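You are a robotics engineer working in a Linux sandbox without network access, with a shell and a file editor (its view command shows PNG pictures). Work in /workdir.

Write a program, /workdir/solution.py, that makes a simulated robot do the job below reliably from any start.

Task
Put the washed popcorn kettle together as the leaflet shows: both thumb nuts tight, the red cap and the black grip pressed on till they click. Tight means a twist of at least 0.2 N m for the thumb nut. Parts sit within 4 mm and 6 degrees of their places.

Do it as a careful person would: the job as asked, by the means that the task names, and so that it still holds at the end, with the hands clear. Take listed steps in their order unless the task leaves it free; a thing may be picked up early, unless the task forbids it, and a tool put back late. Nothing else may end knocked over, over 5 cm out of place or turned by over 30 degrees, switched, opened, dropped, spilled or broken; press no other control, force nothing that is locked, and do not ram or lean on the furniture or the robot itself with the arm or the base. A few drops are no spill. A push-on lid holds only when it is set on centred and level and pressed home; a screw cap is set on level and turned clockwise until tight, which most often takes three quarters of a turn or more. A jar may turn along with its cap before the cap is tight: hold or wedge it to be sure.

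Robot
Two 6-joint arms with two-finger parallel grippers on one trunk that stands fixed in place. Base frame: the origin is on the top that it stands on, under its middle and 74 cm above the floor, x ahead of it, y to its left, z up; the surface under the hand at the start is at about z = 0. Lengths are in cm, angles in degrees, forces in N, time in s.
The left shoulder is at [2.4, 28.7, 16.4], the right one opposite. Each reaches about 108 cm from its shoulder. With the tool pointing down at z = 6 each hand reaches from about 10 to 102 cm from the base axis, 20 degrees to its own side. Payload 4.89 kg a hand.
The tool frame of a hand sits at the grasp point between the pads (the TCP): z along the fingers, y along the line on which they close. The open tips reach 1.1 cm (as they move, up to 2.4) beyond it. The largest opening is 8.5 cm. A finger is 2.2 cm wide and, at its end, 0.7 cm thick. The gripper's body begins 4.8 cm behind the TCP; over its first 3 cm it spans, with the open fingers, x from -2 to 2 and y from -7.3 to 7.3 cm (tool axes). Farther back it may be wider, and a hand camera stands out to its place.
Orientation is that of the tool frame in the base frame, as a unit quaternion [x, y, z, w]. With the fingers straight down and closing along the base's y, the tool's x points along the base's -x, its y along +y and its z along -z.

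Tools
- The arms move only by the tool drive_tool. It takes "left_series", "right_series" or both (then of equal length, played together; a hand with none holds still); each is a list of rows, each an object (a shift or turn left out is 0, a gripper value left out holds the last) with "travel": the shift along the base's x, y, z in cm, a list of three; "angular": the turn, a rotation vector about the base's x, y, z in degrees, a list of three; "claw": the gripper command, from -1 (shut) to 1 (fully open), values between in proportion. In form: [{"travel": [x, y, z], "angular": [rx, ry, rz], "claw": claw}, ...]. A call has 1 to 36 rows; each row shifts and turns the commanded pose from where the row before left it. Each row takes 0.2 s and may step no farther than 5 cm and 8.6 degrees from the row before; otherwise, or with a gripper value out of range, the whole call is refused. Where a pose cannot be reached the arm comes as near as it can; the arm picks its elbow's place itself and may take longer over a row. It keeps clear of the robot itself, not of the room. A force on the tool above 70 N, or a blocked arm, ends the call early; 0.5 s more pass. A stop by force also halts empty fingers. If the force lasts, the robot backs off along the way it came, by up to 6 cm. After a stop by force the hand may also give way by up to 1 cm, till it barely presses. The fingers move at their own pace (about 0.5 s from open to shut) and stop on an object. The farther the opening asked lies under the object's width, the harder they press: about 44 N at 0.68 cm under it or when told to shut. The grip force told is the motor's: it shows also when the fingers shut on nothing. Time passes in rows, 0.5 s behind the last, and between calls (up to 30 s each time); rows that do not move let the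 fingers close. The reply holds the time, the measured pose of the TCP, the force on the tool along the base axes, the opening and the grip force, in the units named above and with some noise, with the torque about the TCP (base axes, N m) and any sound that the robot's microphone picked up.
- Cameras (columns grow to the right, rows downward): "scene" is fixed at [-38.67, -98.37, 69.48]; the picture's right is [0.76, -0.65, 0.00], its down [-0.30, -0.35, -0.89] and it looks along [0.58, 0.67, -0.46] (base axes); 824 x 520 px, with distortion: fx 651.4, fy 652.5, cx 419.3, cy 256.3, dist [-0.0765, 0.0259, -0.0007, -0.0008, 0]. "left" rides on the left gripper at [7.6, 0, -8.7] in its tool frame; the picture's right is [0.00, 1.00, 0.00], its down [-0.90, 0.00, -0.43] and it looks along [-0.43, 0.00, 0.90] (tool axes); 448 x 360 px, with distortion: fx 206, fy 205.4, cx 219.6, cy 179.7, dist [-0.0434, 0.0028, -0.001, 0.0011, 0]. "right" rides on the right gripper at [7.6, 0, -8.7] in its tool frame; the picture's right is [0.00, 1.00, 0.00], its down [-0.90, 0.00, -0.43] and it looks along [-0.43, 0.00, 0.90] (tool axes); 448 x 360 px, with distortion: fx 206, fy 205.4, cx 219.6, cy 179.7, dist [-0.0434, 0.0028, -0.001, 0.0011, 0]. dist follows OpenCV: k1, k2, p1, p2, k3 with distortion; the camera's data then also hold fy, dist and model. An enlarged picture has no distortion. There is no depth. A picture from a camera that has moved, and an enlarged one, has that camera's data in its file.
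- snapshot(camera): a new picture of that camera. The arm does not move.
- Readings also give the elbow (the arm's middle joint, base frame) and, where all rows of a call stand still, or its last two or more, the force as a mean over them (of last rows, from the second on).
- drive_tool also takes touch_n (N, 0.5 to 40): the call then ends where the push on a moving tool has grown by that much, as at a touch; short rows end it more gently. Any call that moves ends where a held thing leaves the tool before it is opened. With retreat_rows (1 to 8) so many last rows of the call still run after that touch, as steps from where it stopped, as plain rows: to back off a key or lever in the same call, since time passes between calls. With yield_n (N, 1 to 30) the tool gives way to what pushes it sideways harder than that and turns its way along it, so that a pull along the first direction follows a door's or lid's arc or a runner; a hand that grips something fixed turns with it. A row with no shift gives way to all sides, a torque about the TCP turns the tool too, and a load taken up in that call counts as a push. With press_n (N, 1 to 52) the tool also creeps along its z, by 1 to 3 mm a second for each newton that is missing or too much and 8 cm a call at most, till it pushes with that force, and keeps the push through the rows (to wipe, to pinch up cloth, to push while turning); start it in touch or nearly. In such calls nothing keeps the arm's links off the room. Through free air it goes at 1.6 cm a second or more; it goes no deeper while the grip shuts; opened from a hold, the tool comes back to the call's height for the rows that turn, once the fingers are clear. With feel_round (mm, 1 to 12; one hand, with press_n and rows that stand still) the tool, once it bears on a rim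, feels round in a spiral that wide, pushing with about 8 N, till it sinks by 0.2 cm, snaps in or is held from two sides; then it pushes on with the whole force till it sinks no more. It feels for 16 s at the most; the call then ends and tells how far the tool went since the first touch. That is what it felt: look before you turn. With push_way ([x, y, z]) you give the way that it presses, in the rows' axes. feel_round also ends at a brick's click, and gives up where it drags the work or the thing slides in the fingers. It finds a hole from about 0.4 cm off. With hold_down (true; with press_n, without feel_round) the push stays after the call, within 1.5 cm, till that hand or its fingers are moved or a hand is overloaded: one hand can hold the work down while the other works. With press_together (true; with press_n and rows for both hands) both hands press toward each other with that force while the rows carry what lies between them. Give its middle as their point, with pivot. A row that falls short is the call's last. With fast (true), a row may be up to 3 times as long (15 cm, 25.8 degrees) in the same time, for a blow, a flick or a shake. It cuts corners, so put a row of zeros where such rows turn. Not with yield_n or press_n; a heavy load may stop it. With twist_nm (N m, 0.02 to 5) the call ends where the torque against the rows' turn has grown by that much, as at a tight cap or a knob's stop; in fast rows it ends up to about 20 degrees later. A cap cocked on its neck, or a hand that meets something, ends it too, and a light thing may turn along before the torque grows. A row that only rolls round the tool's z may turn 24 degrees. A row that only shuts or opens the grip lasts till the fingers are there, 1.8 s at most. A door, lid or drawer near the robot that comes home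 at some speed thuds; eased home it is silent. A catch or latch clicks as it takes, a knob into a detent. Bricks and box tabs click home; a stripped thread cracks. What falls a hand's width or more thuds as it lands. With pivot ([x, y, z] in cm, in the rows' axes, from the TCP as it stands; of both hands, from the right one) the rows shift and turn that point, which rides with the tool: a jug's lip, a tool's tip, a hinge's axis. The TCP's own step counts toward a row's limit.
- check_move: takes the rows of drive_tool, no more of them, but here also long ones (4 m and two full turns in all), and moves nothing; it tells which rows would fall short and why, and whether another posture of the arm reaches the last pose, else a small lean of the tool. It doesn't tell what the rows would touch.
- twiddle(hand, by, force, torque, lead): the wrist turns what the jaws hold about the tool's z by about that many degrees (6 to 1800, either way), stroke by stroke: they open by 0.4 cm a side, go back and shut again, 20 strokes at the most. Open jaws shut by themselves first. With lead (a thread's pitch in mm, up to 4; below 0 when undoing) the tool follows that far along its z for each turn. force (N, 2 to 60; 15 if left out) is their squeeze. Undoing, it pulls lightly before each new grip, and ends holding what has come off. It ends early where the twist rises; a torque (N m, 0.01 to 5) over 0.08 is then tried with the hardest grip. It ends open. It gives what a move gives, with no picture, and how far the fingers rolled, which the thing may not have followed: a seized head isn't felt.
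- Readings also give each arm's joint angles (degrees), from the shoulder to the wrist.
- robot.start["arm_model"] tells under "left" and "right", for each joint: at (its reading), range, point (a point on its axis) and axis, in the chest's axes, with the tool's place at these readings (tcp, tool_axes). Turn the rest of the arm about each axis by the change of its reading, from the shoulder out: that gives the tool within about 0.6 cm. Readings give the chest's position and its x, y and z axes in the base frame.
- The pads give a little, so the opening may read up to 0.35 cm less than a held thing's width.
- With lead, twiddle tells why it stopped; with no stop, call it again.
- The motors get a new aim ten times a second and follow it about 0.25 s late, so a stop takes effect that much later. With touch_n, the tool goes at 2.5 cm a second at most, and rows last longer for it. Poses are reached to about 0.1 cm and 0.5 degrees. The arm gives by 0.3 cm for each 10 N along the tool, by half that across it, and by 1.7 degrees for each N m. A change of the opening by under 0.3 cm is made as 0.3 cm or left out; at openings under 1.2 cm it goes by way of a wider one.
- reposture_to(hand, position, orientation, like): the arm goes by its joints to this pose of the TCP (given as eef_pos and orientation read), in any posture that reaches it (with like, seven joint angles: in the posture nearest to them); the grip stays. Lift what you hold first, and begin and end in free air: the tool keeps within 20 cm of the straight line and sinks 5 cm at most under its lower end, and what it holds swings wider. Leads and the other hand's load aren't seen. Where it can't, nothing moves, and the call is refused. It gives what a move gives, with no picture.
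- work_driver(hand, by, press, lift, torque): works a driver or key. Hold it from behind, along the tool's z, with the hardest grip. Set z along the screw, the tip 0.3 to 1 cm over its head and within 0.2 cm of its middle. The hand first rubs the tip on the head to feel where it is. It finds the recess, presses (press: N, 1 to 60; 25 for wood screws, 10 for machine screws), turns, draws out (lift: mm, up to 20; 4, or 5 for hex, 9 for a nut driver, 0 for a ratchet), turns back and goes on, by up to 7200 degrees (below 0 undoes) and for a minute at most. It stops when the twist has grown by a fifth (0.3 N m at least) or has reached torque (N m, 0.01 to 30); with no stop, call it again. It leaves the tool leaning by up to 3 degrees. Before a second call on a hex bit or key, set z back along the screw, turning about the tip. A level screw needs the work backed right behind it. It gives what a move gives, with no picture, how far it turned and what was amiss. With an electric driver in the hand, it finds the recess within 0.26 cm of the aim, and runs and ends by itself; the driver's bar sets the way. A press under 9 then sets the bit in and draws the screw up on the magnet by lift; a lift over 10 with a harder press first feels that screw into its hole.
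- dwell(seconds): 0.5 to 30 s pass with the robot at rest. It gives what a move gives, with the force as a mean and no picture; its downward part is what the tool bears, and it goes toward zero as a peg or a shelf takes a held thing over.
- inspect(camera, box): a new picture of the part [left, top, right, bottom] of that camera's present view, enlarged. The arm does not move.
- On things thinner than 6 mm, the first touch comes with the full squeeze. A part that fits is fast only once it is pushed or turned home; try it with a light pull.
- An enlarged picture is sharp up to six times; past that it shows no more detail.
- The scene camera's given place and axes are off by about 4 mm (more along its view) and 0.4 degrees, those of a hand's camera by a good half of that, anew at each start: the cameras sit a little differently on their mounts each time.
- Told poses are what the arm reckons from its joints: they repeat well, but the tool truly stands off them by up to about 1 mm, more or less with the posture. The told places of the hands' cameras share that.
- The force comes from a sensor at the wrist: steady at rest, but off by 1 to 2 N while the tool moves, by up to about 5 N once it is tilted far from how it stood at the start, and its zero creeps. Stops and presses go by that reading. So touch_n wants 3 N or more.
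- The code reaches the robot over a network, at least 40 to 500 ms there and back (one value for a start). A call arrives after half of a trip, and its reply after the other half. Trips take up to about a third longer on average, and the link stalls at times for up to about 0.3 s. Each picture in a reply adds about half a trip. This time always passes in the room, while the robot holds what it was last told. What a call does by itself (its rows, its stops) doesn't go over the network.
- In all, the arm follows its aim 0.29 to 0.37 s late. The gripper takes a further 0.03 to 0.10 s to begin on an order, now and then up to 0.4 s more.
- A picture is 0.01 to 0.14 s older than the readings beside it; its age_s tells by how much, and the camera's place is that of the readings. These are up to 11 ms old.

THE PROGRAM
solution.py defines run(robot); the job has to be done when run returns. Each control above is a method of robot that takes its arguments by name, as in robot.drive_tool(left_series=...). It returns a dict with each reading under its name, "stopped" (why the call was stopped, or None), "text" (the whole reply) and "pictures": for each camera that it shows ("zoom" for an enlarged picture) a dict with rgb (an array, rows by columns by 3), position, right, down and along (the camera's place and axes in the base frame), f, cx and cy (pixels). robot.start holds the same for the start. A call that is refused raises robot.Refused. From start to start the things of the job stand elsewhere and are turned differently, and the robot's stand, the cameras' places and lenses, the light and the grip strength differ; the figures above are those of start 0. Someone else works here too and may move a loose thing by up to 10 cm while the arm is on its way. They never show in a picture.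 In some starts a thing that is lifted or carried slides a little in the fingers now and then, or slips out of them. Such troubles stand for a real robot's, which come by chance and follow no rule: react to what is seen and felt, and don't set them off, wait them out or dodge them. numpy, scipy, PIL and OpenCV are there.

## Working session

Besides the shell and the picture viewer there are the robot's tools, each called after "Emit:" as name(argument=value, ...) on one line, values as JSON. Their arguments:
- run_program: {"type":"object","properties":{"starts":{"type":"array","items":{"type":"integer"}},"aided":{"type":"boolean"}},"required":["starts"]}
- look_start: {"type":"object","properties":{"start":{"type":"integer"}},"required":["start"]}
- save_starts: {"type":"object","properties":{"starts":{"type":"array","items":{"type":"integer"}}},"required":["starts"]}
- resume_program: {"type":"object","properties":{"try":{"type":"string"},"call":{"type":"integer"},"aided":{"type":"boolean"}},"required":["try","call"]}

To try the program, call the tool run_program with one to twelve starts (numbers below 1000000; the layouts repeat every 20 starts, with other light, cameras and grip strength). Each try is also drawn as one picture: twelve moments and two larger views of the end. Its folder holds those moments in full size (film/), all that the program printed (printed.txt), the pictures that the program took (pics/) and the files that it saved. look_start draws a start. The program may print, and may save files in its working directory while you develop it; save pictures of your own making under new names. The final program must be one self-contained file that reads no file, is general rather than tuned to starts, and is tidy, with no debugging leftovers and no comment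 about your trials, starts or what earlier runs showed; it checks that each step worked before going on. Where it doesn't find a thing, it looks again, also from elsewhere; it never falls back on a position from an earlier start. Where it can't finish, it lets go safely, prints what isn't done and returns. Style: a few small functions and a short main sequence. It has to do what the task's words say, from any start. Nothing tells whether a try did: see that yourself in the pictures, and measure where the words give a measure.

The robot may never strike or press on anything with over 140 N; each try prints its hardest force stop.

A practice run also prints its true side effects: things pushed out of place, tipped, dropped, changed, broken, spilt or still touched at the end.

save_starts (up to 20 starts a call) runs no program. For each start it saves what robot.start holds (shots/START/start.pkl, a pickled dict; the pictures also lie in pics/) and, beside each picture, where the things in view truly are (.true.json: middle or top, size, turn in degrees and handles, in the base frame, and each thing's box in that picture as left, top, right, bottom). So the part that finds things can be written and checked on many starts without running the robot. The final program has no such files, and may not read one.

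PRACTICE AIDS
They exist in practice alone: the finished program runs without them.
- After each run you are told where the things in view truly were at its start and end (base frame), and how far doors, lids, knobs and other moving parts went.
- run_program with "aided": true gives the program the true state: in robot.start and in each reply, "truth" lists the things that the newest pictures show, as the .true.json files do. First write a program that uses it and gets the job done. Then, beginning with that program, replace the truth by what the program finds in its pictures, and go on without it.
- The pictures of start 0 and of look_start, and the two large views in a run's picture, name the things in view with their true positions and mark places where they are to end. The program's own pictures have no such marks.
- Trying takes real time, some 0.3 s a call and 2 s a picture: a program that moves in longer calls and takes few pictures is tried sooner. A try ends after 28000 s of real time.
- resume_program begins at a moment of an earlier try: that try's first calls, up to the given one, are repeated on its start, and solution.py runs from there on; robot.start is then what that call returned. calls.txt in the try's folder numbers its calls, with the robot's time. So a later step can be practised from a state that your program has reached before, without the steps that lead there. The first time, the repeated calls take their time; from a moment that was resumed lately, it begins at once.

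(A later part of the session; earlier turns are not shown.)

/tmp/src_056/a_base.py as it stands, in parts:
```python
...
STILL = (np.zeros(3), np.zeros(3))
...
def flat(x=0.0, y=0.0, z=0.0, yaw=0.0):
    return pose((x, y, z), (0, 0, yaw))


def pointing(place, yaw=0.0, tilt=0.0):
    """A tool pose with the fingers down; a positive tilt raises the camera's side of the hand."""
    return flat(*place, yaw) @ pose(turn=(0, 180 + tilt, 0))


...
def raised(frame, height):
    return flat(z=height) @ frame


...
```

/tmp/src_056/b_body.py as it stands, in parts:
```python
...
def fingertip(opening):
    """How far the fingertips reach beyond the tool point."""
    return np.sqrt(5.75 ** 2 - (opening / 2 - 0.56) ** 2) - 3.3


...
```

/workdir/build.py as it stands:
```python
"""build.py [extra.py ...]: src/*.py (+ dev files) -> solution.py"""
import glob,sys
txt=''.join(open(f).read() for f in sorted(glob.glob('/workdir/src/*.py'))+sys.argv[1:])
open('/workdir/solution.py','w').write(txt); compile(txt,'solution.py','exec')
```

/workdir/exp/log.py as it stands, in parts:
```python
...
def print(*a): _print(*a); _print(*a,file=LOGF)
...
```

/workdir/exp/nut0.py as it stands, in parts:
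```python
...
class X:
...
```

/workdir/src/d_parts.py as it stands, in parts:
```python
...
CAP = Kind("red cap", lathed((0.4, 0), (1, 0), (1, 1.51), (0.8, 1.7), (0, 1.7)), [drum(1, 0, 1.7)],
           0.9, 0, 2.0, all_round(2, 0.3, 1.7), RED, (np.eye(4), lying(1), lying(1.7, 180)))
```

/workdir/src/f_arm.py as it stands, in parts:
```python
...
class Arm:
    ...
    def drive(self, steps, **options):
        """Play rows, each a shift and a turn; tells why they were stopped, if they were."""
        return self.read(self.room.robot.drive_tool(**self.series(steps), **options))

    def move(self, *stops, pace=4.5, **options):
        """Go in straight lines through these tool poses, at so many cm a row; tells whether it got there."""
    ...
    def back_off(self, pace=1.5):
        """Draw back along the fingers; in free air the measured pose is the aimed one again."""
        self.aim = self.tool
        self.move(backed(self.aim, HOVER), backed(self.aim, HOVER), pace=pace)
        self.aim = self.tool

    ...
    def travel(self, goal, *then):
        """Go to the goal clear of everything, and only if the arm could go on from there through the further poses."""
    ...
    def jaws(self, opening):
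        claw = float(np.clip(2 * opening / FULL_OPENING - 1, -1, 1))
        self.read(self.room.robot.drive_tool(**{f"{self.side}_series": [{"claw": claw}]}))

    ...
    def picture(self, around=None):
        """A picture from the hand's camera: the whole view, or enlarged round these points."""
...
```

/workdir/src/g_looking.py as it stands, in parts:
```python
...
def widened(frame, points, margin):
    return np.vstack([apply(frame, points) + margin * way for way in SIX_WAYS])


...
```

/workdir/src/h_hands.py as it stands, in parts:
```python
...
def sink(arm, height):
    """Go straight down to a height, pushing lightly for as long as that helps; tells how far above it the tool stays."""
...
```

Emit:
resume_program(try="056_start219", call=667, aided=true)

```text
start 219: the program ran to its end; ended at 1811 s after 147 calls; force stops 0; side effects: none; picture: runs/067_start219/film.png
truly, at the start (base frame, cm): inner pot middle [58.2, 18.6, 4.1], turned 31.0 degrees; stirrer middle [26.3, -26.2, 6.3], turned -95.0 degrees; crossbar middle [46.1, -30.4, 1.7], turned -91.0 degrees; spacer middle [10.3, -20.7, 0.8], turned 175.0 degrees; half lid middle [19.6, 20.2, 1.5], turned 94.0 degrees; spacer middle [15.1, -7.5, 0.8], turned 76.0 degrees; half lid middle [36.8, 22.9, 1.5], turned -90.0 degrees; thumb nut middle [31.6, -40.5, 0.8], turned -121.0 degrees; thumb nut middle [42.0, -45.5, 0.8], turned -107.0 degrees; handle grip middle [37.1, 38.9, 1.3], turned -88.0 degrees; kettle leaflet middle [63.6, -34.2, 13.3], turned -90.0 degrees; decaf pod carton middle [85.5, -24.0, 5.0], turned 95.0 degrees; lungo pod carton middle [85.5, -35.0, 5.0], turned 88.0 degrees; wooden rest middle [46.1, -30.4, 0.7], turned -91.0 degrees
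truly, at the end (base frame, cm): inner pot middle [34.8, -2.0, 6.3], turned -13.0 degrees; crossbar middle [34.8, -1.9, 10.8], turned 91.0 degrees; half lid middle [39.7, -2.1, 11.2], turned 91.0 degrees; spacer middle [34.9, -12.2, 9.8], turned 94.0 degrees; half lid middle [29.9, -2.2, 11.2], turned -88.0 degrees; shaft bush middle [34.8, -1.9, 11.8], turned -100.0 degrees; drive gear middle [34.8, -1.9, 13.3], turned -180.0 degrees; thumb nut middle [34.9, -12.2, 11.8], turned 129.0 degrees; thumb nut middle [34.6, 8.6, 11.8], turned 116.0 degrees; shaft cap middle [34.8, -1.9, 15.0], turned -17.0 degrees; handle grip middle [21.8, -2.0, 10.4], turned 8.0 degrees; kettle shell middle [32.0, -1.9, 6.2], turned -89.0 degrees
bar [90.0]
tool 34 tq [0.02, -0.08, 0.35] F [-0.5, -0.1, -0.1] w 2.59 g 44   nut [123.0] bar [90.0]
tool 30 tq [-0.13, -0.26, 0.11] F [-0.6, 0.2, -1.2] w 2.59 g 44   nut [123.0] bar [90.0]
undo tool -168 tq [-0.02, -0.12, 0.01] F [-0.9, 0.3, -0.3] w 2.52 g 44   nut [175.0] bar [90.0]
tool 114 tq [0.02, -0.07, 0.07] F [-0.3, 0.0, 0.1] w 2.59 g 44   nut [169.0] bar [90.0]
tool 108 tq [0.03, -0.08, 0.07] F [-0.4, -0.1, -0.4] w 2.59 g 44   nut [163.0] bar [90.0]
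tool 102 tq [-0.02, 0.11, 0.08] F [0.0, 0.7, 0.6] w 2.59 g 44   nut [157.0] bar [90.0]
tool 96 tq [0.06, -0.34, 0.13] F [-0.8, 0.2, -0.2] w 2.59 g 44   nut [151.0] bar [90.0]
tool 90 tq [-0.06, 0.08, 0.21] F [0.7, -0.8, -0.3] w 2.59 g 44   nut [145.0] bar [90.0]
tool 84 tq [-0.04, -0.3, 0.29] F [-0.5, -0.2, -0.2] w 2.59 g 44   nut [139.0] bar [90.0]
tool 79 tq [-0.02, -0.11, 0.35] F [-1.4, 0.7, 0.8] w 2.59 g 44   nut [134.0] bar [90.0]
tool 73 tq [-0.04, -0.01, 0.36] F [-0.4, 0.5, 0.4] w 2.59 g 44   nut [132.0] bar [90.0]
tool 66 tq [0.03, -0.09, 0.25] F [-0.6, -0.2, 0.0] w 2.59 g 44   nut [132.0] bar [90.0]
tool 60 tq [0.01, -0.08, 0.13] F [-0.4, 0.0, -0.3] w 2.52 g 44   nut [131.0] bar [90.0]
tool 55 tq [0.21, 0.05, 0.25] F [-0.6, 0.1, 0.1] w 2.52 g 44   nut [131.0] bar [90.0]
tool 49 tq [0.14, 0.03, 0.32] F [0.6, -1.1, -2.2] w 2.52 g 44   nut [127.0] bar [90.0]
tool 43 tq [-0.02, -0.06, 0.5] F [-0.4, 0.0, -0.8] w 2.57 g 44   nut [124.0] bar [90.0]
tool 36 tq [-0.05, -0.07, 0.39] F [-0.3, 0.2, -0.8] w 2.59 g 43   nut [123.0] bar [90.0]
tool 30 tq [-0.02, -0.1, 0.28] F [-0.3, -0.1, -0.6] w 2.59 g 44   nut [123.0] bar [90.0]
at 8.350000000000001 nut [-69.0] bar [90.0] zero [0.05 0.05 0.05]
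{'by': 1200, 'torque': 2, 'force': 60} rolled 457.0 it turns too hard, or the strokes slip, at about 0.56 N m None nut [-71.0] bar [90.0]
{'by': 1200, 'torque': 2, 'force': 60} rolled 876.0 it turns too hard, or the strokes slip, at about 0.62 N m None nut [-66.0] bar [90.0]
{'by': 1200, 'torque': 2, 'force': 60} rolled 707.0 it turns too hard, or the strokes slip, at about 0.69 N m None nut [117.0] bar [90.0]
{'by': 1200, 'torque': 2, 'force': 60} rolled 507.0 it turns too hard, or the strokes slip, at about 0.67 N m None nut [106.0] bar [90.0]
{'by': 1200, 'torque': 2, 'force': 60} rolled 696.0 it turns too hard, or the strokes slip, at about 0.67 N m None nut [116.0] bar [90.0]
{'by': 1200, 'torque': 2, 'force': 60} rolled 337.0 it turns too hard, or the strokes slip, at about 0.62 N m None nut [116.0] bar [91.0]
```

```bash
cd /workdir && head -42 runs/067_start219/printed.txt | cut -c1-900; grep twiddle runs/067_start219/calls.txt
```

```text
at -12.45 nut [127.0] bar [90.0] zero [0.05 0.04 0.05]
air 3 tool 117 tq [0.01, -0.14, 0.04] F [-1.0, 0.1, -0.1] w 4.08 g 0  
air 8 tool 96 tq [0.03, -0.07, 0.05] F [-0.5, 0.0, 0.1] w 4.08 g 0  
air 23.9 tool 72 tq [0.07, -0.15, 0.04] F [-0.9, -0.2, 0.2] w 4.08 g 0  
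t: 1348.2
left_eef_pos: [34.89, -12.47, 13.84]
left_orientation: [0.501, 0.866, 0.001, 0.0]
left_force: [0.0, -0.1, -0.4]
left_wrist_torque: [0.02, -0.01, 0.03]
left_width: 4.08
left_grip_force: 0.1
left_joint angles: [49.6, 21.2, 0.0, 96.0, 117.2, 90.1, -10.5]
left_elbow: [15.41, 29.79, 56.01]
right_eef_pos: [38.07, -61.98, 45.96]
right_orientation: [-0.004, 1.0, 0.0, 0.001]
right_force: [0.3, 0.6, -0.1]
right_wrist_torque: [-0.07, 0.04, 0.0]
right_width: 0.0
right_grip_force: 34.8
right_joint angles: [-52.7, -16.0, 0.0, 86.8, 70.9, 90.0, -53.1]
right_elbow: [-0.51, -32.3, 57.31]
left joints allow a turn about the tool's z of: [160.0, -180.0]
chest position: [0.01, 0.01, 16.43]
chest axes: [[1.0, 0.0, 0.0], [0.0, 1.0, 0.0], [0.0, 0.0, 1.0]]
head pan, tilt: [3.1, 60.9]
undo tool -168 tq [0.0, -0.05, 0.04] F [-0.6, 0.0, -0.2] w 2.57 g 44   nut [-161.0] bar [90.0]
tool 117 tq [0.03, -0.04, 0.06] F [-0.6, -0.3, -0.3] w 2.57 g 43   nut [-164.0] bar [90.0]
tool 114 tq [0.05, -0.09, 0.07] F [-0.6, -0.1, -0.1] w 2.57 g 44   nut [-167.0] bar [90.0]
tool 111 tq [0.01, -0.14, 0.07] F [-1.1, 0.0, 0.0] w 2.57 g 44   nut [-170.0] bar [90.0]
tool 108 tq [-0.02, -0.11, 0.06] F [-0.7, 0.1, -0.1] w 2.57 g 44   nut [-173.0] bar [90.0]
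tool 105 tq [0.06, -0.08, 0.06] F [-0.5, -0.3, 0.2] w 2.57 g 44   nut [-176.0] bar [90.0]
tool 102 tq [0.03, -0.11, 0.06] F [-0.6, 0.1, -0.1] w 2.57 g 44   nut [-179.0] bar [90.0]
tool 99 tq [-0.05, -0.06, 0.06] F [-0.5, 0.6, 0.2] w 2.57 g 44   nut [178.0] bar [90.0]
tool 96 tq [0.04, -0.05, 0.05] F [-0.4, 0.1, -0.3] w 2.57 g 44   nut [175.0] bar [90.0]
tool 93 tq [0.09, -0.12, 0.07] F [-1.0, -0.2, 0.0] w 2.57 g 44   nut [172.0] bar [90.0]
tool 90 tq [0.02, -0.18, 0.06] F [-1.2, 0.0, -0.3] w 2.57 g 44   nut [169.0] bar [90.0]
tool 87 tq [0.11, -0.05, 0.06] F [-0.3, -0.5, -0.1] w 2.57 g 44   nut [166.0] bar [90.0]
tool 84 tq [0.04, -0.04, 0.08] F [-0.4, -0.2, 0.4] w 2.57 g 44   nut [163.0] bar [90.0]
tool 81 tq [0.08, -0.13, 0.09] F [-0.4, -0.8, -0.3] w 2.52 g 44   nut [160.0] bar [90.0]
tool 78 tq [0.09, 0.02, 0.09] F [-0.7, 0.4, 1.2] w 2.52 g 44   nut [157.0] bar [90.0]
tool 75 tq [0.16, 0.05, 0.08] F [0.0, -0.7, 0.0] w 2.52 g 44   nut [154.0] bar [90.0]
tool 72 tq [0.02, -0.06, 0.12] F [0.1, -0.9, -0.4] w 2.52 g 44   nut [151.0] bar [90.0]
306 486.4 s twiddle
307 547.8 s twiddle
308 582.3 s twiddle
347 704.5 s twiddle
348 765.6 s twiddle
349 799.5 s twiddle
801 1496.8 s twiddle
803 1573.4 s twiddle
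805 1639.2 s twiddle
807 1691.9 s twiddle
809 1766.7 s twiddle
811 1807.1 s twiddle
```

View /workdir/runs/066_start219/pics/735_zoom.png

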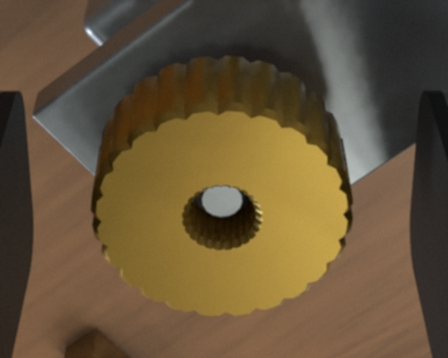

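```bash
cd /workdir && sed -n 42,58p runs/067_start219/printed.txt | cut -c1-200
```

```text
tool 72 tq [0.02, -0.06, 0.12] F [0.1, -0.9, -0.4] w 2.52 g 44   nut [151.0] bar [90.0]
tool 69 tq [0.16, 0.1, 0.18] F [0.1, -0.7, -0.1] w 2.52 g 44   nut [148.0] bar [90.0]
tool 66 tq [0.23, 0.07, 0.2] F [-0.3, -0.7, 0.1] w 2.52 g 44   nut [145.0] bar [90.0]
tool 63 tq [0.01, -0.2, 0.25] F [-1.6, 0.5, 1.2] w 2.52 g 44   nut [142.0] bar [90.0]
tool 61 tq [-0.16, -0.27, 0.3] F [-1.1, 0.5, -0.2] w 2.52 g 44   nut [139.0] bar [90.0]
tool 58 tq [-0.13, -0.29, 0.35] F [-1.6, 0.6, 0.3] w 2.52 g 44   nut [136.0] bar [90.0]
tool 55 tq [0.08, -0.07, 0.4] F [-1.5, 0.7, 1.4] w 2.52 g 44   nut [133.0] bar [90.0]
tool 52 tq [0.17, 0.07, 0.41] F [-1.0, 0.5, 1.3] w 2.57 g 44   nut [131.0] bar [90.0]
tool 49 tq [0.16, -0.05, 0.52] F [-0.7, -0.6, -0.1] w 2.57 g 44   nut [128.0] bar [90.0]
tool 46 tq [0.14, 0.05, 0.55] F [-0.5, -0.3, 0.0] w 2.57 g 44   nut [125.0] bar [90.0]
tool 43 tq [-0.03, -0.14, 0.51] F [-0.2, -0.4, -0.2] w 2.57 g 44   nut [124.0] bar [90.0]
tool 40 tq [0.19, 0.0, 0.42] F [0.1, -0.8, -0.1] w 2.57 g 44   nut [123.0] bar [90.0]
tool 37 tq [-0.03, -0.14, 0.4] F [-0.1, -0.6, -0.1] w 2.59 g 44   nut [123.0] bar [90.0]
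tool 34 tq [0.02, -0.08, 0.35] F [-0.5, -0.1, -0.1] w 2.59 g 44   nut [123.0] bar [90.0]
tool 30 tq [-0.13, -0.26, 0.11] F [-0.6, 0.2, -1.2] w 2.59 g 44   nut [123.0] bar [90.0]
undo tool -168 tq [-0.02, -0.12, 0.01] F [-0.9, 0.3, -0.3] w 2.52 g 44   nut [175.0] bar [90.0]
tool 114 tq [0.02, -0.07, 0.07] F [-0.3, 0.0, 0.1] w 2.59 g 44   nut [169.0] bar [90.0]
```

```bash
cd /workdir && python3 build.py && python3 -c "import solution" && (python3 -m pyflakes solution.py 2>/dev/null; true) && md5sum solution.py && cp solution.py /tmp/solution_068.py && rm -rf /tmp/src_068 && cp -r src /tmp/src_068 && grep -c "truth" solution.py; sed -n 1285,1297p solution.py
```

```text
859895c6c2f94573a95b76c77152ed09  solution.py
0


def set_down(arm, seat):
    """Put the held thing on its seat, feeling ever wider for it, and let go; if it slips out on the last bit, it may be there too."""
    arm.room.heard = ""
    for count in (1, 7, 19):
        place, level = line_up(arm, seat), arm.aim[2, 3]
        if lower(arm, place, seat, HOPS[:count]) or arm.room.clicked or not holds(arm, arm.part.kind):
            return release(arm, seat.place)
        arm.move(raised(arm.aim, level - arm.aim[2, 3]), pace=1.5)
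    raise Trouble("it does not go onto its seat")
```

Emit:
run_program(starts=[239,240,241,242,243,244,245,246,247,248,249,250])

```text
start 239: the program ran to its end; ended at 1336 s after 633 calls; force stops 0; side effects: none; picture: runs/068_start239/film.png
truly, at the start (base frame, cm): inner pot middle [58.2, 18.6, 4.1], turned 31.0 degrees; stirrer middle [26.3, -26.2, 6.3], turned -95.0 degrees; crossbar middle [46.1, -30.4, 1.7], turned -91.0 degrees; spacer middle [10.3, -20.7, 0.8], turned 175.0 degrees; half lid middle [19.6, 20.2, 1.5], turned 94.0 degrees; spacer middle [15.1, -7.5, 0.8], turned 76.0 degrees; half lid middle [36.8, 22.9, 1.5], turned -90.0 degrees; shaft bush middle [25.6, -41.8, 0.7], turned -40.0 degrees; drive gear middle [19.1, 44.6, 0.8], turned 139.0 degrees; thumb nut middle [31.6, -40.5, 0.8], turned -121.0 degrees; thumb nut middle [42.0, -45.5, 0.8], turned -107.0 degrees; shaft cap middle [21.2, -41.2, 0.9], turned 58.0 degrees; handle grip middle [37.1, 38.9, 1.3], turned -88.0 degrees; kettle leaflet middle [63.6, -34.2, 13.3], turned -90.0 degrees; wooden rest middle [46.1, -30.4, 0.7], turned -91.0 degrees; kettle shell middle [32.2, -2.0, 6.2], turned -90.0 degrees
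truly, at the end (base frame, cm): inner pot middle [35.0, -2.0, 6.3], turned -14.0 degrees; stirrer middle [35.0, -2.0, 8.8], turned -90.0 degrees; crossbar middle [34.9, -2.0, 10.8], turned 90.0 degrees; spacer middle [34.9, 8.4, 9.8], turned 54.0 degrees; half lid middle [29.9, -2.0, 11.2], turned -90.0 degrees; spacer middle [34.9, -12.4, 9.8], turned 76.0 degrees; half lid middle [39.9, -2.0, 11.2], turned 90.0 degrees; shaft bush middle [34.9, -1.9, 11.8], turned -53.0 degrees; drive gear middle [35.0, -1.9, 13.3], turned 90.0 degrees; thumb nut middle [34.9, -12.4, 11.8], turned 68.0 degrees; thumb nut middle [35.0, 8.4, 11.8], turned -71.0 degrees; shaft cap middle [35.0, -2.0, 15.0], turned -17.0 degrees; handle grip middle [21.9, -2.0, 10.3], turned 59.0 degrees
shaft bush: the fingers did not get it
shaft bush: it is not where it was seen
The kettle is put together.

start 240: the program ran to its end; ended at 1177 s after 634 calls; force stops 0; side effects: none; picture: runs/068_start240/film.png
truly, at the start (base frame, cm): inner pot middle [54.0, 12.7, 4.1], turned -177.0 degrees; stirrer middle [29.0, -25.0, 6.3], turned -65.0 degrees; crossbar middle [46.3, -32.7, 1.7], turned -91.0 degrees; spacer middle [34.2, -45.7, 0.8], turned 179.0 degrees; spacer middle [17.4, -18.5, 0.8], turned 4.0 degrees; half lid middle [36.2, 25.0, 1.5], turned -83.0 degrees; shaft bush middle [36.5, -39.2, 0.7], turned 169.0 degrees; thumb nut middle [26.9, -37.7, 0.8], turned -99.0 degrees; shaft cap middle [28.6, -46.0, 0.9], turned 119.0 degrees; handle grip middle [15.3, 5.6, 1.3], turned 49.0 degrees; kettle leaflet middle [62.4, -26.1, 13.3], turned -92.0 degrees; pod stand leaflet middle [88.6, 27.0, 13.3], turned 90.0 degrees; ristretto pod carton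 middle [85.5, -46.0, 5.0], turned 93.0 degrees; lungo pod carton middle [85.5, -35.0, 5.0], turned 88.0 degrees; wooden rest middle [46.3, -32.7, 0.7], turned -91.0 degrees; kettle shell middle [32.2, -2.0, 6.2], turned -90.0 degrees
truly, at the end (base frame, cm): inner pot middle [35.0, -2.1, 6.3], turned -175.0 degrees; stirrer middle [35.0, -2.1, 8.8], turned -90.0 degrees; crossbar middle [35.0, -2.1, 10.8], turned 90.0 degrees; half lid middle [30.0, -2.0, 11.2], turned -90.0 degrees; spacer middle [34.9, -12.4, 9.8], turned -40.0 degrees; half lid middle [40.0, -2.1, 11.2], turned 89.0 degrees; shaft bush middle [35.0, -2.0, 11.8], turned 112.0 degrees; drive gear middle [35.0, -2.1, 13.3], turned 180.0 degrees; thumb nut middle [35.0, 8.4, 11.8], turned 178.0 degrees; thumb nut middle [34.9, -12.4, 11.8], turned 177.0 degrees; shaft cap middle [35.0, -2.1, 15.0], turned 29.0 degrees; handle grip middle [22.0, -1.9, 10.3], turned 74.0 degrees
inner pot: the fingers did not get it
inner pot: it is not where it was seen
thumb nut: the right arm did not get there: stopped in row 1 (right hand): the held thing left the tool; the commanded pose is now the measured one
The kettle is put together.

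start 241: the program ran to its end; ended at 1282 s after 616 calls; force stops 0; side effects: none; picture: runs/068_start241/film.png
truly, at the start (base frame, cm): inner pot middle [54.5, 17.1, 4.1], turned -172.0 degrees; stirrer middle [29.0, -30.0, 6.3], turned -65.0 degrees; crossbar middle [46.2, -32.3, 1.7], turned -111.0 degrees; spacer middle [10.9, -18.2, 0.8], turned 79.0 degrees; half lid middle [4.4, 16.9, 1.5], turned 112.0 degrees; spacer middle [14.5, -22.3, 0.8], turned 140.0 degrees; half lid middle [21.2, 15.7, 1.5], turned -49.0 degrees; shaft bush middle [38.5, -47.0, 0.7], turned -174.0 degrees; drive gear middle [40.3, 43.0, 0.8], turned 79.0 degrees; thumb nut middle [45.7, -54.6, 0.8], turned -97.0 degrees; thumb nut middle [4.4, -30.3, 0.8], turned 173.0 degrees; handle grip middle [25.5, 36.6, 1.3], turned -111.0 degrees; kettle shell middle [32.2, -7.0, 6.2], turned -90.0 degrees; kettle leaflet middle [63.9, -34.0, 13.3], turned -90.0 degrees; wooden rest middle [46.2, -32.3, 0.7], turned -111.0 degrees; pod stand leaflet middle [88.6, 22.0, 13.3], turned 90.0 degrees
truly, at the end (base frame, cm): inner pot middle [35.0, -7.2, 6.3], turned 158.0 degrees; stirrer middle [35.0, -7.1, 8.8], turned -91.0 degrees; crossbar middle [35.0, -7.1, 10.8], turned -90.0 degrees; spacer middle [35.0, -17.4, 9.8], turned 18.0 degrees; half lid middle [30.0, -7.1, 11.2], turned -90.0 degrees; spacer middle [35.1, 3.3, 9.8], turned 20.0 degrees; half lid middle [39.9, -7.1, 11.2], turned 90.0 degrees; drive gear middle [35.0, -7.1, 13.3], turned -91.0 degrees; thumb nut middle [35.0, 3.4, 11.8], turned -46.0 degrees; thumb nut middle [34.9, -17.4, 11.8], turned 13.0 degrees; shaft cap middle [35.0, -7.1, 15.0], turned 142.0 degrees; handle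 grip middle [22.0, -7.0, 10.3], turned -75.0 degrees
half lid: there is no way to its seat
The kettle is put together.

start 242: the program ran to its end; ended at 1273 s after 646 calls; force stops 0; side effects: none; picture: runs/068_start242/film.png
truly, at the start (base frame, cm): inner pot middle [53.8, 26.6, 4.1], turned 84.0 degrees; stirrer middle [24.5, -26.9, 6.3], turned -11.0 degrees; crossbar middle [44.9, -22.3, 1.7], turned -85.0 degrees; spacer middle [4.2, -26.2, 0.8], turned 118.0 degrees; half lid middle [33.6, 24.7, 1.5], turned 99.0 degrees; spacer middle [37.3, -26.2, 0.8], turned -18.0 degrees; half lid middle [43.1, 43.2, 1.5], turned 164.0 degrees; shaft bush middle [22.7, -46.8, 0.7], turned 66.0 degrees; drive gear middle [22.6, 48.4, 0.8], turned 87.0 degrees; thumb nut middle [28.3, -40.5, 0.8], turned -166.0 degrees; thumb nut middle [33.2, -11.9, 0.8], turned -82.0 degrees; shaft cap middle [33.8, -42.3, 0.9], turned 128.0 degrees; handle grip middle [11.0, 12.7, 1.3], turned 116.0 degrees; kettle leaflet middle [63.3, -30.0, 13.3], turned -92.0 degrees; wooden rest middle [44.9, -22.3, 0.7], turned -85.0 degrees; kettle shell middle [32.2, 3.0, 6.2], turned -90.0 degrees
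truly, at the end (base frame, cm): inner pot middle [35.0, 3.0, 6.3], turned 129.0 degrees; stirrer middle [35.0, 3.0, 8.8], turned 0.0 degrees; crossbar middle [35.0, 3.1, 10.8], turned -90.0 degrees; half lid middle [40.0, 2.9, 11.2], turned 88.0 degrees; half lid middle [30.0, 3.0, 11.2], turned -90.0 degrees; drive gear middle [35.0, 3.1, 13.3], turned 90.0 degrees; thumb nut middle [35.0, 13.4, 11.8], turned 97.0 degrees; thumb nut middle [35.0, -7.4, 11.8], turned -92.0 degrees; shaft cap middle [35.0, 3.0, 15.0], turned 54.0 degrees; handle grip middle [22.0, 3.0, 10.3], turned 118.0 degrees
black grip: the right arm did not get there: stopped in row 20 (right hand): the held thing left the tool; the commanded pose is now the measured one
The kettle is put together.

start 243: the program ran to its end; ended at 1245 s after 627 calls; force stops 0; side effects: none; picture: runs/068_start243/film.png
truly, at the start (base frame, cm): inner pot middle [57.3, 24.3, 4.1], turned 98.0 degrees; stirrer middle [23.9, -18.9, 6.3], turned 85.0 degrees; crossbar middle [43.1, -25.6, 1.7], turned -88.0 degrees; spacer middle [24.4, -42.7, 0.8], turned -16.0 degrees; half lid middle [20.9, 29.9, 1.5], turned -162.0 degrees; spacer middle [8.9, -8.9, 0.8], turned -145.0 degrees; half lid middle [41.2, 30.4, 1.5], turned 95.0 degrees; shaft bush middle [13.9, -28.0, 0.7], turned -172.0 degrees; drive gear middle [19.4, 40.6, 0.8], turned -165.0 degrees; thumb nut middle [35.7, -22.0, 0.8], turned 146.0 degrees; thumb nut middle [28.6, -41.4, 0.8], turned -169.0 degrees; shaft cap middle [33.0, -36.4, 0.9], turned -129.0 degrees; handle grip middle [36.6, 45.7, 1.3], turned -61.0 degrees; kettle leaflet middle [62.5, -26.8, 13.3], turned -95.0 degrees; wooden rest middle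 [43.1, -25.6, 0.7], turned -88.0 degrees; kettle shell middle [32.2, 3.0, 6.2], turned -90.0 degrees
truly, at the end (base frame, cm): inner pot middle [35.0, 3.0, 6.3], turned 129.0 degrees; stirrer middle [35.0, 3.0, 8.8], turned 90.0 degrees; crossbar middle [35.0, 3.0, 10.8], turned -90.0 degrees; half lid middle [39.9, 3.0, 11.2], turned 90.0 degrees; spacer middle [34.9, -7.5, 9.8], turned -129.0 degrees; half lid middle [30.1, 2.9, 11.2], turned -90.0 degrees; shaft bush middle [35.0, 3.0, 11.8], turned 83.0 degrees; drive gear middle [35.0, 3.0, 13.3], turned -90.0 degrees; thumb nut middle [35.0, 13.4, 11.8], turned -174.0 degrees; thumb nut middle [34.9, -7.4, 11.8], turned 79.0 degrees; shaft cap middle [35.0, 3.0, 15.1], turned 139.0 degrees; handle grip middle [22.0, 3.0, 10.3], turned 60.0 degrees
The kettle is put together.

start 244: the program ran to its end; ended at 1110 s after 597 calls; force stops 0; side effects: none; picture: runs/068_start244/film.png
truly, at the start (base frame, cm): inner pot middle [54.1, 20.8, 4.1], turned 141.0 degrees; stirrer middle [21.6, -35.1, 6.3], turned 9.0 degrees; crossbar middle [48.5, -36.2, 1.7], turned -95.0 degrees; spacer middle [17.6, -4.4, 0.8], turned 107.0 degrees; half lid middle [11.3, 22.7, 1.5], turned 65.0 degrees; spacer middle [33.9, -25.4, 0.8], turned 61.0 degrees; half lid middle [35.1, 22.4, 1.5], turned -73.0 degrees; shaft bush middle [30.1, -61.6, 0.7], turned -117.0 degrees; drive gear middle [38.3, 37.1, 0.8], turned 131.0 degrees; thumb nut middle [5.2, -8.8, 0.8], turned 55.0 degrees; thumb nut middle [27.7, -47.4, 0.8], turned 71.0 degrees; shaft cap middle [33.4, -38.9, 0.9], turned 30.0 degrees; handle grip middle [23.7, 17.1, 1.3], turned 20.0 degrees; kettle leaflet middle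 [63.9, -34.0, 13.3], turned -90.0 degrees; wooden rest middle [48.5, -36.2, 0.7], turned -95.0 degrees; ristretto pod carton middle [85.5, -51.0, 5.0], turned 93.0 degrees
truly, at the end (base frame, cm): inner pot middle [35.0, -6.9, 6.3], turned 111.0 degrees; crossbar middle [35.0, -7.0, 10.8], turned 90.0 degrees; spacer middle [35.0, -17.4, 9.8], turned 105.0 degrees; half lid middle [30.1, -7.0, 11.2], turned -91.0 degrees; half lid middle [40.0, -7.0, 11.2], turned 90.0 degrees; drive gear middle [35.0, -7.0, 13.3], turned -180.0 degrees; thumb nut middle [34.9, -17.4, 11.8], turned -15.0 degrees; shaft cap middle [35.0, -7.0, 15.0], turned 116.0 degrees; handle grip middle [22.0, -6.9, 10.3], turned 59.0 degrees
red cap: the fingers did not get it
red cap: it is not where it was seen
The kettle is put together.

start 245: the program ran to its end; ended at 1281 s after 609 calls; force stops 0; side effects: none; picture: runs/068_start245/film.png
truly, at the start (base frame, cm): inner pot middle [55.8, 8.1, 4.1], turned -80.0 degrees; stirrer middle [22.0, -41.2, 6.3], turned 166.0 degrees; crossbar middle [40.3, -29.9, 1.7], turned -90.0 degrees; spacer middle [45.7, -46.4, 0.8], turned -165.0 degrees; half lid middle [7.3, 27.2, 1.5], turned -155.0 degrees; spacer middle [20.7, -27.3, 0.8], turned 98.0 degrees; half lid middle [27.3, 20.8, 1.5], turned -79.0 degrees; shaft bush middle [31.9, -56.7, 0.7], turned 76.0 degrees; drive gear middle [40.0, 31.9, 0.8], turned 169.0 degrees; thumb nut middle [20.0, -58.3, 0.8], turned -86.0 degrees; thumb nut middle [28.2, -27.3, 0.8], turned -11.0 degrees; shaft cap middle [42.0, -8.0, 0.9], turned 80.0 degrees; handle grip middle [20.0, 39.1, 1.3], turned -20.0 degrees; kettle leaflet middle [59.7, -24.8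, 13.3], turned -90.0 degrees; lungo pod carton middle [80.5, -35.0, 5.0], turned 88.0 degrees; ristretto pod carton middle [80.5, -46.0, 5.0], turned 93.0 degrees
truly, at the end (base frame, cm): inner pot middle [30.0, -2.1, 6.3], turned -110.0 degrees; stirrer middle [30.0, -2.1, 8.8], turned 90.0 degrees; crossbar middle [30.0, -2.0, 10.8], turned 90.0 degrees; half lid middle [35.0, -2.0, 11.2], turned 91.0 degrees; spacer middle [30.0, -12.4, 9.8], turned -6.0 degrees; half lid middle [25.0, -2.0, 11.2], turned -90.0 degrees; drive gear middle [30.1, -2.1, 13.3], turned -180.0 degrees; thumb nut middle [30.0, 8.4, 11.8], turned -48.0 degrees; shaft cap middle [30.0, -2.1, 15.0], turned 81.0 degrees; handle grip middle [17.0, -2.0, 10.3], turned 50.0 degrees
The kettle is put together.

start 246: the program ran to its end; ended at 1235 s after 579 calls; force stops 0; side effects: none; picture: runs/068_start246/film.png
truly, at the start (base frame, cm): inner pot middle [61.8, 17.5, 4.1], turned 23.0 degrees; stirrer middle [26.0, -34.1, 6.3], turned 100.0 degrees; crossbar middle [43.9, -36.0, 1.7], turned -82.0 degrees; spacer middle [37.8, -46.7, 0.8], turned -157.0 degrees; half lid middle [3.2, 14.2, 1.5], turned -160.0 degrees; spacer middle [50.5, -50.3, 0.8], turned 14.0 degrees; half lid middle [41.5, 20.1, 1.5], turned -64.0 degrees; shaft bush middle [18.2, -48.7, 0.7], turned -83.0 degrees; drive gear middle [35.2, 35.5, 0.8], turned -50.0 degrees; thumb nut middle [55.1, -7.6, 0.8], turned 10.0 degrees; thumb nut middle [27.3, -49.0, 0.8], turned 21.0 degrees; shaft cap middle [38.3, -52.1, 0.9], turned 164.0 degrees; handle grip middle [25.3, 33.0, 1.3], turned 69.0 degrees; pod stand leaflet middle [88.6, 22.0, 13.3], turned 90.0 degrees
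truly, at the end (base frame, cm): inner pot middle [35.0, -7.1, 6.3], turned -22.0 degrees; stirrer middle [35.0, -7.1, 8.8], turned 0.0 degrees; crossbar middle [35.0, -7.1, 10.8], turned 90.0 degrees; half lid middle [30.0, -7.1, 11.2], turned -90.0 degrees; spacer middle [35.0, -17.4, 9.8], turned 118.0 degrees; half lid middle [40.0, -7.1, 11.2], turned 90.0 degrees; drive gear middle [35.0, -7.1, 13.3], turned 0.0 degrees; thumb nut middle [34.9, -17.4, 11.8], turned -58.0 degrees; thumb nut middle [35.0, 3.4, 11.8], turned -62.0 degrees; shaft cap middle [35.0, -7.1, 15.0], turned 90.0 degrees; handle grip middle [21.9, -7.0, 10.3], turned 60.0 degrees
The kettle is put together.

start 247: the program ran to its end; ended at 1568 s after 862 calls; force stops 0; side effects: none; picture: runs/068_start247/film.png
truly, at the start (base frame, cm): inner pot middle [59.1, 24.4, 4.1], turned -125.0 degrees; stirrer middle [22.6, -18.4, 6.3], turned -87.0 degrees; crossbar middle [45.4, -28.2, 1.7], turned -87.0 degrees; spacer middle [35.4, -37.7, 0.8], turned -130.0 degrees; half lid middle [14.1, 27.7, 1.5], turned 90.0 degrees; spacer middle [12.1, -29.6, 0.8], turned -26.0 degrees; half lid middle [29.1, 20.6, 1.5], turned -4.0 degrees; shaft bush middle [49.7, -0.5, 0.7], turned -166.0 degrees; drive gear middle [31.7, 34.0, 0.8], turned 36.0 degrees; thumb nut middle [37.6, -20.0, 0.8], turned 40.0 degrees; thumb nut middle [26.7, -43.0, 0.8], turned 102.0 degrees; shaft cap middle [32.8, -25.9, 0.9], turned -69.0 degrees; handle grip middle [37.6, 45.3, 1.3], turned 72.0 degrees; kettle leaflet middle [63.2, -16.6, 13.3], turned -89.0 degrees; kettle shell middle [32.2, 3.0, 6.2], turned -90.0 degrees; wooden rest middle [45.4, -28.2, 0.7], turned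 -87.0 degrees
truly, at the end (base frame, cm): inner pot middle [34.9, 2.9, 6.3], turned -94.0 degrees; stirrer middle [34.9, 2.9, 8.8], turned -91.0 degrees; crossbar middle [34.9, 3.0, 10.8], turned 89.0 degrees; spacer middle [35.0, 13.4, 9.8], turned 110.0 degrees; half lid middle [39.9, 2.8, 11.2], turned 90.0 degrees; spacer middle [34.9, -7.5, 9.8], turned 99.0 degrees; half lid middle [30.0, 3.0, 11.2], turned -91.0 degrees; shaft bush middle [34.9, 2.9, 11.8], turned -172.0 degrees; drive gear middle [34.9, 2.9, 13.3], turned 89.0 degrees; thumb nut middle [35.0, 13.4, 11.8], turned 32.0 degrees; thumb nut middle [34.9, -7.4, 11.8], turned 18.0 degrees; shaft cap middle [34.9, 2.9, 15.0], turned 5.0 degrees; handle grip middle [21.9, 3.0, 10.3], turned 60.0 degrees
spacer: it does not go onto its seat
The kettle is put together.

start 248: the program ran to its end; ended at 1343 s after 640 calls; force stops 0; side effects: none; picture: runs/068_start248/film.png
truly, at the start (base frame, cm): inner pot middle [48.5, 30.1, 4.1], turned 115.0 degrees; stirrer middle [21.4, -31.9, 6.3], turned 179.0 degrees; crossbar middle [40.9, -22.3, 1.7], turned -72.0 degrees; spacer middle [9.7, -8.9, 0.8], turned -36.0 degrees; half lid middle [6.5, 16.9, 1.5], turned 9.0 degrees; spacer middle [47.9, -47.4, 0.8], turned -11.0 degrees; half lid middle [28.4, 25.8, 1.5], turned -88.0 degrees; shaft bush middle [45.0, -37.2, 0.7], turned -151.0 degrees; thumb nut middle [25.7, -42.9, 0.8], turned -88.0 degrees; thumb nut middle [28.9, -14.2, 0.8], turned -129.0 degrees; shaft cap middle [49.6, -27.9, 0.9], turned 57.0 degrees; handle grip middle [47.6, 47.9, 1.3], turned -175.0 degrees; kettle leaflet middle [63.8, -27.1, 13.3], turned -88.0 degrees; wooden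 rest middle [40.9, -22.3, 0.7], turned -72.0 degrees; kettle shell middle [32.2, 3.0, 6.2], turned -90.0 degrees; pod stand leaflet middle [88.6, 32.0, 13.3], turned 90.0 degrees
truly, at the end (base frame, cm): inner pot middle [35.0, 3.0, 6.3], turned 160.0 degrees; crossbar middle [34.9, 3.0, 10.8], turned -90.0 degrees; spacer middle [35.0, -7.4, 9.8], turned -21.0 degrees; half lid middle [39.9, 3.0, 11.2], turned 90.0 degrees; half lid middle [30.0, 3.0, 11.2], turned -91.0 degrees; drive gear middle [35.0, 3.0, 13.3], turned 90.0 degrees; thumb nut middle [35.0, -7.4, 11.8], turned -168.0 degrees; thumb nut middle [35.0, 13.4, 11.8], turned -75.0 degrees; shaft cap middle [35.0, 3.0, 15.0], turned 119.0 degrees; handle grip middle [22.0, 3.0, 10.3], turned 61.0 degrees
inner pot: the fingers did not get it
inner pot: it is not where it was seen
The kettle is put together.

start 249: the program ran to its end; ended at 1162 s after 634 calls; force stops 0; side effects: none; picture: runs/068_start249/film.png
truly, at the start (base frame, cm): inner pot middle [57.2, 29.1, 4.1], turned 157.0 degrees; crossbar middle [42.7, -27.2, 1.7], turned -89.0 degrees; spacer middle [40.4, -47.4, 0.8], turned -99.0 degrees; half lid middle [15.5, 22.9, 1.5], turned 156.0 degrees; spacer middle [36.4, -39.9, 0.8], turned -59.0 degrees; half lid middle [31.0, 25.8, 1.5], turned -89.0 degrees; shaft bush middle [47.3, -37.9, 0.7], turned -118.0 degrees; drive gear middle [39.9, 42.6, 0.8], turned -13.0 degrees; thumb nut middle [22.4, -38.8, 0.8], turned 158.0 degrees; shaft cap middle [29.9, -45.5, 0.9], turned -42.0 degrees; handle grip middle [41.2, 53.5, 1.3], turned -123.0 degrees; kettle leaflet middle [63.9, -24.0, 13.3], turned -90.0 degrees; pod stand leaflet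 middle [88.6, 32.0, 13.3], turned 90.0 degrees; wooden rest middle [42.7, -27.2, 0.7], turned -89.0 degrees; kettle shell middle [32.2, 3.0, 6.2], turned -90.0 degrees; decaf pod carton middle [85.5, -19.0, 5.0], turned 95.0 degrees
truly, at the end (base frame, cm): inner pot middle [35.0, 3.0, 6.3], turned 142.0 degrees; stirrer middle [34.9, 3.0, 8.8], turned -90.0 degrees; crossbar middle [34.9, 3.0, 10.8], turned -90.0 degrees; half lid middle [39.9, 3.0, 11.2], turned 90.0 degrees; spacer middle [35.0, 13.4, 9.8], turned -177.0 degrees; half lid middle [29.9, 3.0, 11.2], turned -90.0 degrees; shaft bush middle [35.0, 3.1, 11.8], turned -75.0 degrees; drive gear middle [34.9, 3.0, 13.3], turned -90.0 degrees; thumb nut middle [35.0, 13.4, 11.8], turned 61.0 degrees; thumb nut middle [34.9, -7.4, 11.8], turned 78.0 degrees; shaft cap middle [34.9, 3.0, 15.0], turned -102.0 degrees; handle grip middle [22.0, 3.0, 10.3], turned 38.0 degrees
The kettle is put together.

start 250: the program ran to its end; ended at 1569 s after 764 calls; force stops 0; side effects: none; picture: runs/068_start250/film.png
truly, at the start (base frame, cm): inner pot middle [55.3, 20.6, 4.1], turned 62.0 degrees; stirrer middle [29.6, -30.8, 6.3], turned -75.0 degrees; crossbar middle [46.5, -32.4, 1.7], turned -74.0 degrees; spacer middle [16.8, -24.4, 0.8], turned 92.0 degrees; half lid middle [10.3, 11.9, 1.5], turned 168.0 degrees; spacer middle [9.8, -31.4, 0.8], turned 27.0 degrees; half lid middle [29.6, 15.2, 1.5], turned -62.0 degrees; shaft bush middle [42.6, -60.9, 0.7], turned 167.0 degrees; drive gear middle [24.6, 35.0, 0.8], turned 49.0 degrees; thumb nut middle [26.6, -56.9, 0.8], turned -151.0 degrees; thumb nut middle [42.8, -51.6, 0.8], turned 98.0 degrees; handle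 grip middle [38.2, 28.4, 1.3], turned -150.0 degrees; kettle shell middle [32.2, -7.0, 6.2], turned -90.0 degrees; pod stand leaflet middle [88.6, 22.0, 13.3], turned 90.0 degrees
truly, at the end (base frame, cm): inner pot middle [34.9, -7.1, 6.3], turned 17.0 degrees; stirrer middle [35.0, -7.1, 8.8], turned -89.0 degrees; crossbar middle [34.9, -7.0, 10.8], turned 89.0 degrees; half lid middle [40.0, -7.0, 11.2], turned 91.0 degrees; spacer middle [34.8, -17.5, 9.8], turned -94.0 degrees; half lid middle [30.0, -7.1, 11.2], turned -91.0 degrees; drive gear middle [35.0, -7.1, 13.3], turned 91.0 degrees; thumb nut middle [34.9, -17.4, 11.8], turned 114.0 degrees; thumb nut middle [35.0, 3.4, 11.8], turned 123.0 degrees; shaft cap middle [35.0, -7.1, 15.0], turned 22.0 degrees; handle grip middle [21.9, -7.0, 10.3], turned 46.0 degrees
stirrer: the right arm did not get there: stopped in row 6 (right hand): the held thing left the tool; the commanded pose is now the measured one
shaft bush: the fingers did not get it
shaft bush: it is not where it was seen
The kettle is put together.
```

```bash
cd /workdir && cat > exp/r243.py <<'EOF'
def run(robot):
    def seen():
        return {(u['name'],tuple(np.round(u['centre'],2)),u['tilt'],tuple(u['foot_top_z'])) for c in ('scene','left','right') for u in robot.snapshot(camera=c)['truth']}
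    c=[p for n,p,*_ in seen() if n=='shaft cap'][0]
    x=X(robot,c[:2]); a=x.a
    def truth(tag,names=None):
        d=robot.dwell(seconds=0.5); print(tag,d['left_eef_pos'],d['left_force'],d['left_width'],'heard',x.room.heard)
        for n,p,t,z in sorted(seen()):
            if (n in names if names else p[0]<45): print('    ',n,np.array(p),'tilt',t,z)
    N=('shaft cap','stirrer','drive gear')
    G=pointing((*c[:2],14.6+fingertip(2)),0); a.jaws(3.6); a.travel(raised(G,8)); truth('look')
    a.move(G,pace=1); a.jaws(0); truth('shut',N); a.move(raised(G,.8),pace=.1); truth('pull',N)
    a.picture(widened(flat(*c[:2],14),CAP.cloud,1.5))
    a.move(G,pace=.1,touch_n=5); a.jaws(3.6); a.back_off(); a.jaws(0); sink(a,15.9+fingertip(0)-1)
    for f in (20,30,40): a.drive([STILL]*8,press_n=f)
    a.back_off(); truth('pressed again',N)
EOF
python3 build.py exp/nut0.py exp/r243.py
```

```text
(no output)
```

Emit:
resume_program(try="068_start243", call=627, aided=true)

```text
start 243: the program ran to its end; ended at 1293 s after 39 calls; force stops 0; side effects: none; picture: runs/069_start243/film.png
truly, at the start (base frame, cm): inner pot middle [57.3, 24.3, 4.1], turned 98.0 degrees; stirrer middle [23.9, -18.9, 6.3], turned 85.0 degrees; crossbar middle [43.1, -25.6, 1.7], turned -88.0 degrees; spacer middle [24.4, -42.7, 0.8], turned -16.0 degrees; half lid middle [20.9, 29.9, 1.5], turned -162.0 degrees; spacer middle [8.9, -8.9, 0.8], turned -145.0 degrees; half lid middle [41.2, 30.4, 1.5], turned 95.0 degrees; shaft bush middle [13.9, -28.0, 0.7], turned -172.0 degrees; drive gear middle [19.4, 40.6, 0.8], turned -165.0 degrees; thumb nut middle [35.7, -22.0, 0.8], turned 146.0 degrees; thumb nut middle [28.6, -41.4, 0.8], turned -169.0 degrees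; shaft cap middle [33.0, -36.4, 0.9], turned -129.0 degrees; handle grip middle [36.6, 45.7, 1.3], turned -61.0 degrees; kettle leaflet middle [62.5, -26.8, 13.3], turned -95.0 degrees; wooden rest middle [43.1, -25.6, 0.7], turned -88.0 degrees; kettle shell middle [32.2, 3.0, 6.2], turned -90.0 degrees
truly, at the end (base frame, cm): inner pot middle [35.1, 3.0, 6.3], turned 129.0 degrees; crossbar middle [35.0, 3.0, 10.8], turned -90.0 degrees; half lid middle [39.9, 3.0, 11.2], turned 90.0 degrees; half lid middle [30.1, 2.9, 11.2], turned -90.0 degrees; drive gear middle [35.0, 3.0, 13.3], turned -90.0 degrees; thumb nut middle [35.0, 13.4, 11.8], turned -174.0 degrees; thumb nut middle [34.9, -7.4, 11.8], turned 79.0 degrees; shaft cap middle [35.0, 3.0, 15.1], turned 139.0 degrees; handle grip middle [22.0, 3.0, 10.3], turned 60.0 degrees; kettle shell middle [32.2, 3.0, 6.2], turned -90.0 degrees; wooden rest middle [43.2, -25.6, 0.7], turned -88.0 degrees; kettle leaflet middle [62.5, -26.8, 13.3], turned -95.0 degrees
look [34.95, 3.04, 25.05] [0.8, -0.4, -0.7] 3.6 heard 
     crossbar [35.   3.  10.8] tilt 0 (10.6, 11.1)
     drive gear [35.   3.  13.3] tilt 0 (12.5, 14.1)
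     half lid [30.1  2.9 11.2] tilt 0 (9.7, 12.7)
     half lid [39.9  3.  11.2] tilt 0 (9.7, 12.7)
     handle grip [22.   3.  10.3] tilt 0 (6.8, 13.8)
     inner pot [35.   3.   6.3] tilt 0 (2.2, 10.4)
     kettle shell [32.2  3.   6.2] tilt 0 (0.0, 12.3)
     shaft cap [35.   3.  15.1] tilt 0 (14.3, 16.0)
     thumb nut [34.9 -7.4 11.8] tilt 0 (11.1, 12.6)
     thumb nut [35.  13.4 11.8] tilt 0 (11.1, 12.6)
     wooden rest [ 43.2 -25.6   0.7] tilt 0 (0.0, 1.4)
shut [35.02, 3.0, 17.09] [0.3, -0.6, 0.2] 2.02 heard 
     drive gear [35.   3.  13.3] tilt 0 (12.5, 14.1)
     shaft cap [35.   3.  15.1] tilt 0 (14.3, 16.0)
pull [34.99, 3.01, 17.76] [0.5, -0.4, -3.5] 2.02 heard 
     drive gear [35.   3.  13.7] tilt 0 (12.9, 14.5)
     shaft cap [35.   3.  15.8] tilt 0 (14.9, 16.6)
pressed again [34.93, 3.01, 23.64] [0.0, -1.2, -1.3] 0.0 heard 
     drive gear [35.   3.  13.3] tilt 0 (12.5, 14.1)
     shaft cap [35.   3.  15.1] tilt 0 (14.3, 16.0)
```

Emit:
resume_program(try="068_start244", call=597, aided=true)

```text
start 244: the program ran to its end; ended at 1151 s after 39 calls; force stops 0; side effects: none; picture: runs/070_start244/film.png
truly, at the start (base frame, cm): inner pot middle [54.1, 20.8, 4.1], turned 141.0 degrees; stirrer middle [21.6, -35.1, 6.3], turned 9.0 degrees; crossbar middle [48.5, -36.2, 1.7], turned -95.0 degrees; spacer middle [17.6, -4.4, 0.8], turned 107.0 degrees; half lid middle [11.3, 22.7, 1.5], turned 65.0 degrees; spacer middle [33.9, -25.4, 0.8], turned 61.0 degrees; half lid middle [35.1, 22.4, 1.5], turned -73.0 degrees; shaft bush middle [30.1, -61.6, 0.7], turned -117.0 degrees; drive gear middle [38.3, 37.1, 0.8], turned 131.0 degrees; thumb nut middle [5.2, -8.8, 0.8], turned 55.0 degrees; thumb nut middle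 [27.7, -47.4, 0.8], turned 71.0 degrees; shaft cap middle [33.4, -38.9, 0.9], turned 30.0 degrees; handle grip middle [23.7, 17.1, 1.3], turned 20.0 degrees; kettle leaflet middle [63.9, -34.0, 13.3], turned -90.0 degrees; wooden rest middle [48.5, -36.2, 0.7], turned -95.0 degrees; ristretto pod carton middle [85.5, -51.0, 5.0], turned 93.0 degrees
truly, at the end (base frame, cm): inner pot middle [35.0, -7.0, 6.3], turned 111.0 degrees; crossbar middle [35.0, -7.0, 10.8], turned 90.0 degrees; spacer middle [35.0, -17.4, 9.8], turned 105.0 degrees; half lid middle [30.1, -7.0, 11.2], turned -91.0 degrees; half lid middle [40.0, -7.0, 11.2], turned 90.0 degrees; drive gear middle [35.0, -7.0, 13.3], turned -180.0 degrees; thumb nut middle [34.9, -17.4, 11.8], turned -15.0 degrees; thumb nut middle [35.0, 3.4, 11.8], turned 2.0 degrees; shaft cap middle [35.0, -7.0, 15.0], turned 116.0 degrees; handle grip middle [22.0, -6.9, 10.3], turned 59.0 degrees; kettle shell middle [32.2, -7.0, 6.2], turned -90.0 degrees; wooden rest middle [48.5, -36.2, 0.7], turned -95.0 degrees; kettle leaflet middle [63.9, -34.0, 13.3], turned -90.0 degrees
look [34.98, -6.95, 25.05] [0.4, 0.7, 0.1] 3.55 heard 
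     crossbar [35.  -7.  10.8] tilt 0 (10.6, 11.1)
     drive gear [35.  -7.  13.3] tilt 0 (12.5, 14.1)
     half lid [30.1 -7.  11.2] tilt 0 (9.7, 12.7)
     half lid [40.  -7.  11.2] tilt 0 (9.7, 12.7)
     handle grip [22.  -6.9 10.3] tilt 0 (6.8, 13.8)
     inner pot [35.  -6.9  6.3] tilt 0 (2.2, 10.4)
     kettle shell [32.2 -7.   6.2] tilt 0 (0.0, 12.3)
     shaft cap [35. -7. 15.] tilt 0 (14.1, 15.8)
     spacer [ 35.  -17.4   9.8] tilt 0 (9.0, 10.6)
     thumb nut [ 34.9 -17.4  11.8] tilt 0 (11.1, 12.6)
     thumb nut [35.   3.4 11.8] tilt 0 (11.1, 12.6)
shut [34.98, -6.95, 17.04] [0.5, 0.2, 0.0] 1.99 heard 
     drive gear [35.  -7.  13.3] tilt 0 (12.5, 14.1)
     shaft cap [35. -7. 15.] tilt 0 (14.1, 15.8)
pull [34.98, -6.97, 17.73] [0.8, 0.2, -2.8] 1.99 heard 
     drive gear [35.  -7.  13.7] tilt 0 (12.9, 14.5)
     shaft cap [35.  -7.  15.7] tilt 0 (14.9, 16.6)
pressed again [34.97, -6.92, 23.4] [0.3, 0.9, -0.2] 0.0 heard 
     drive gear [35.  -7.  13.3] tilt 0 (12.5, 14.1)
     shaft cap [35. -7. 15.] tilt 0 (14.1, 15.8)
```

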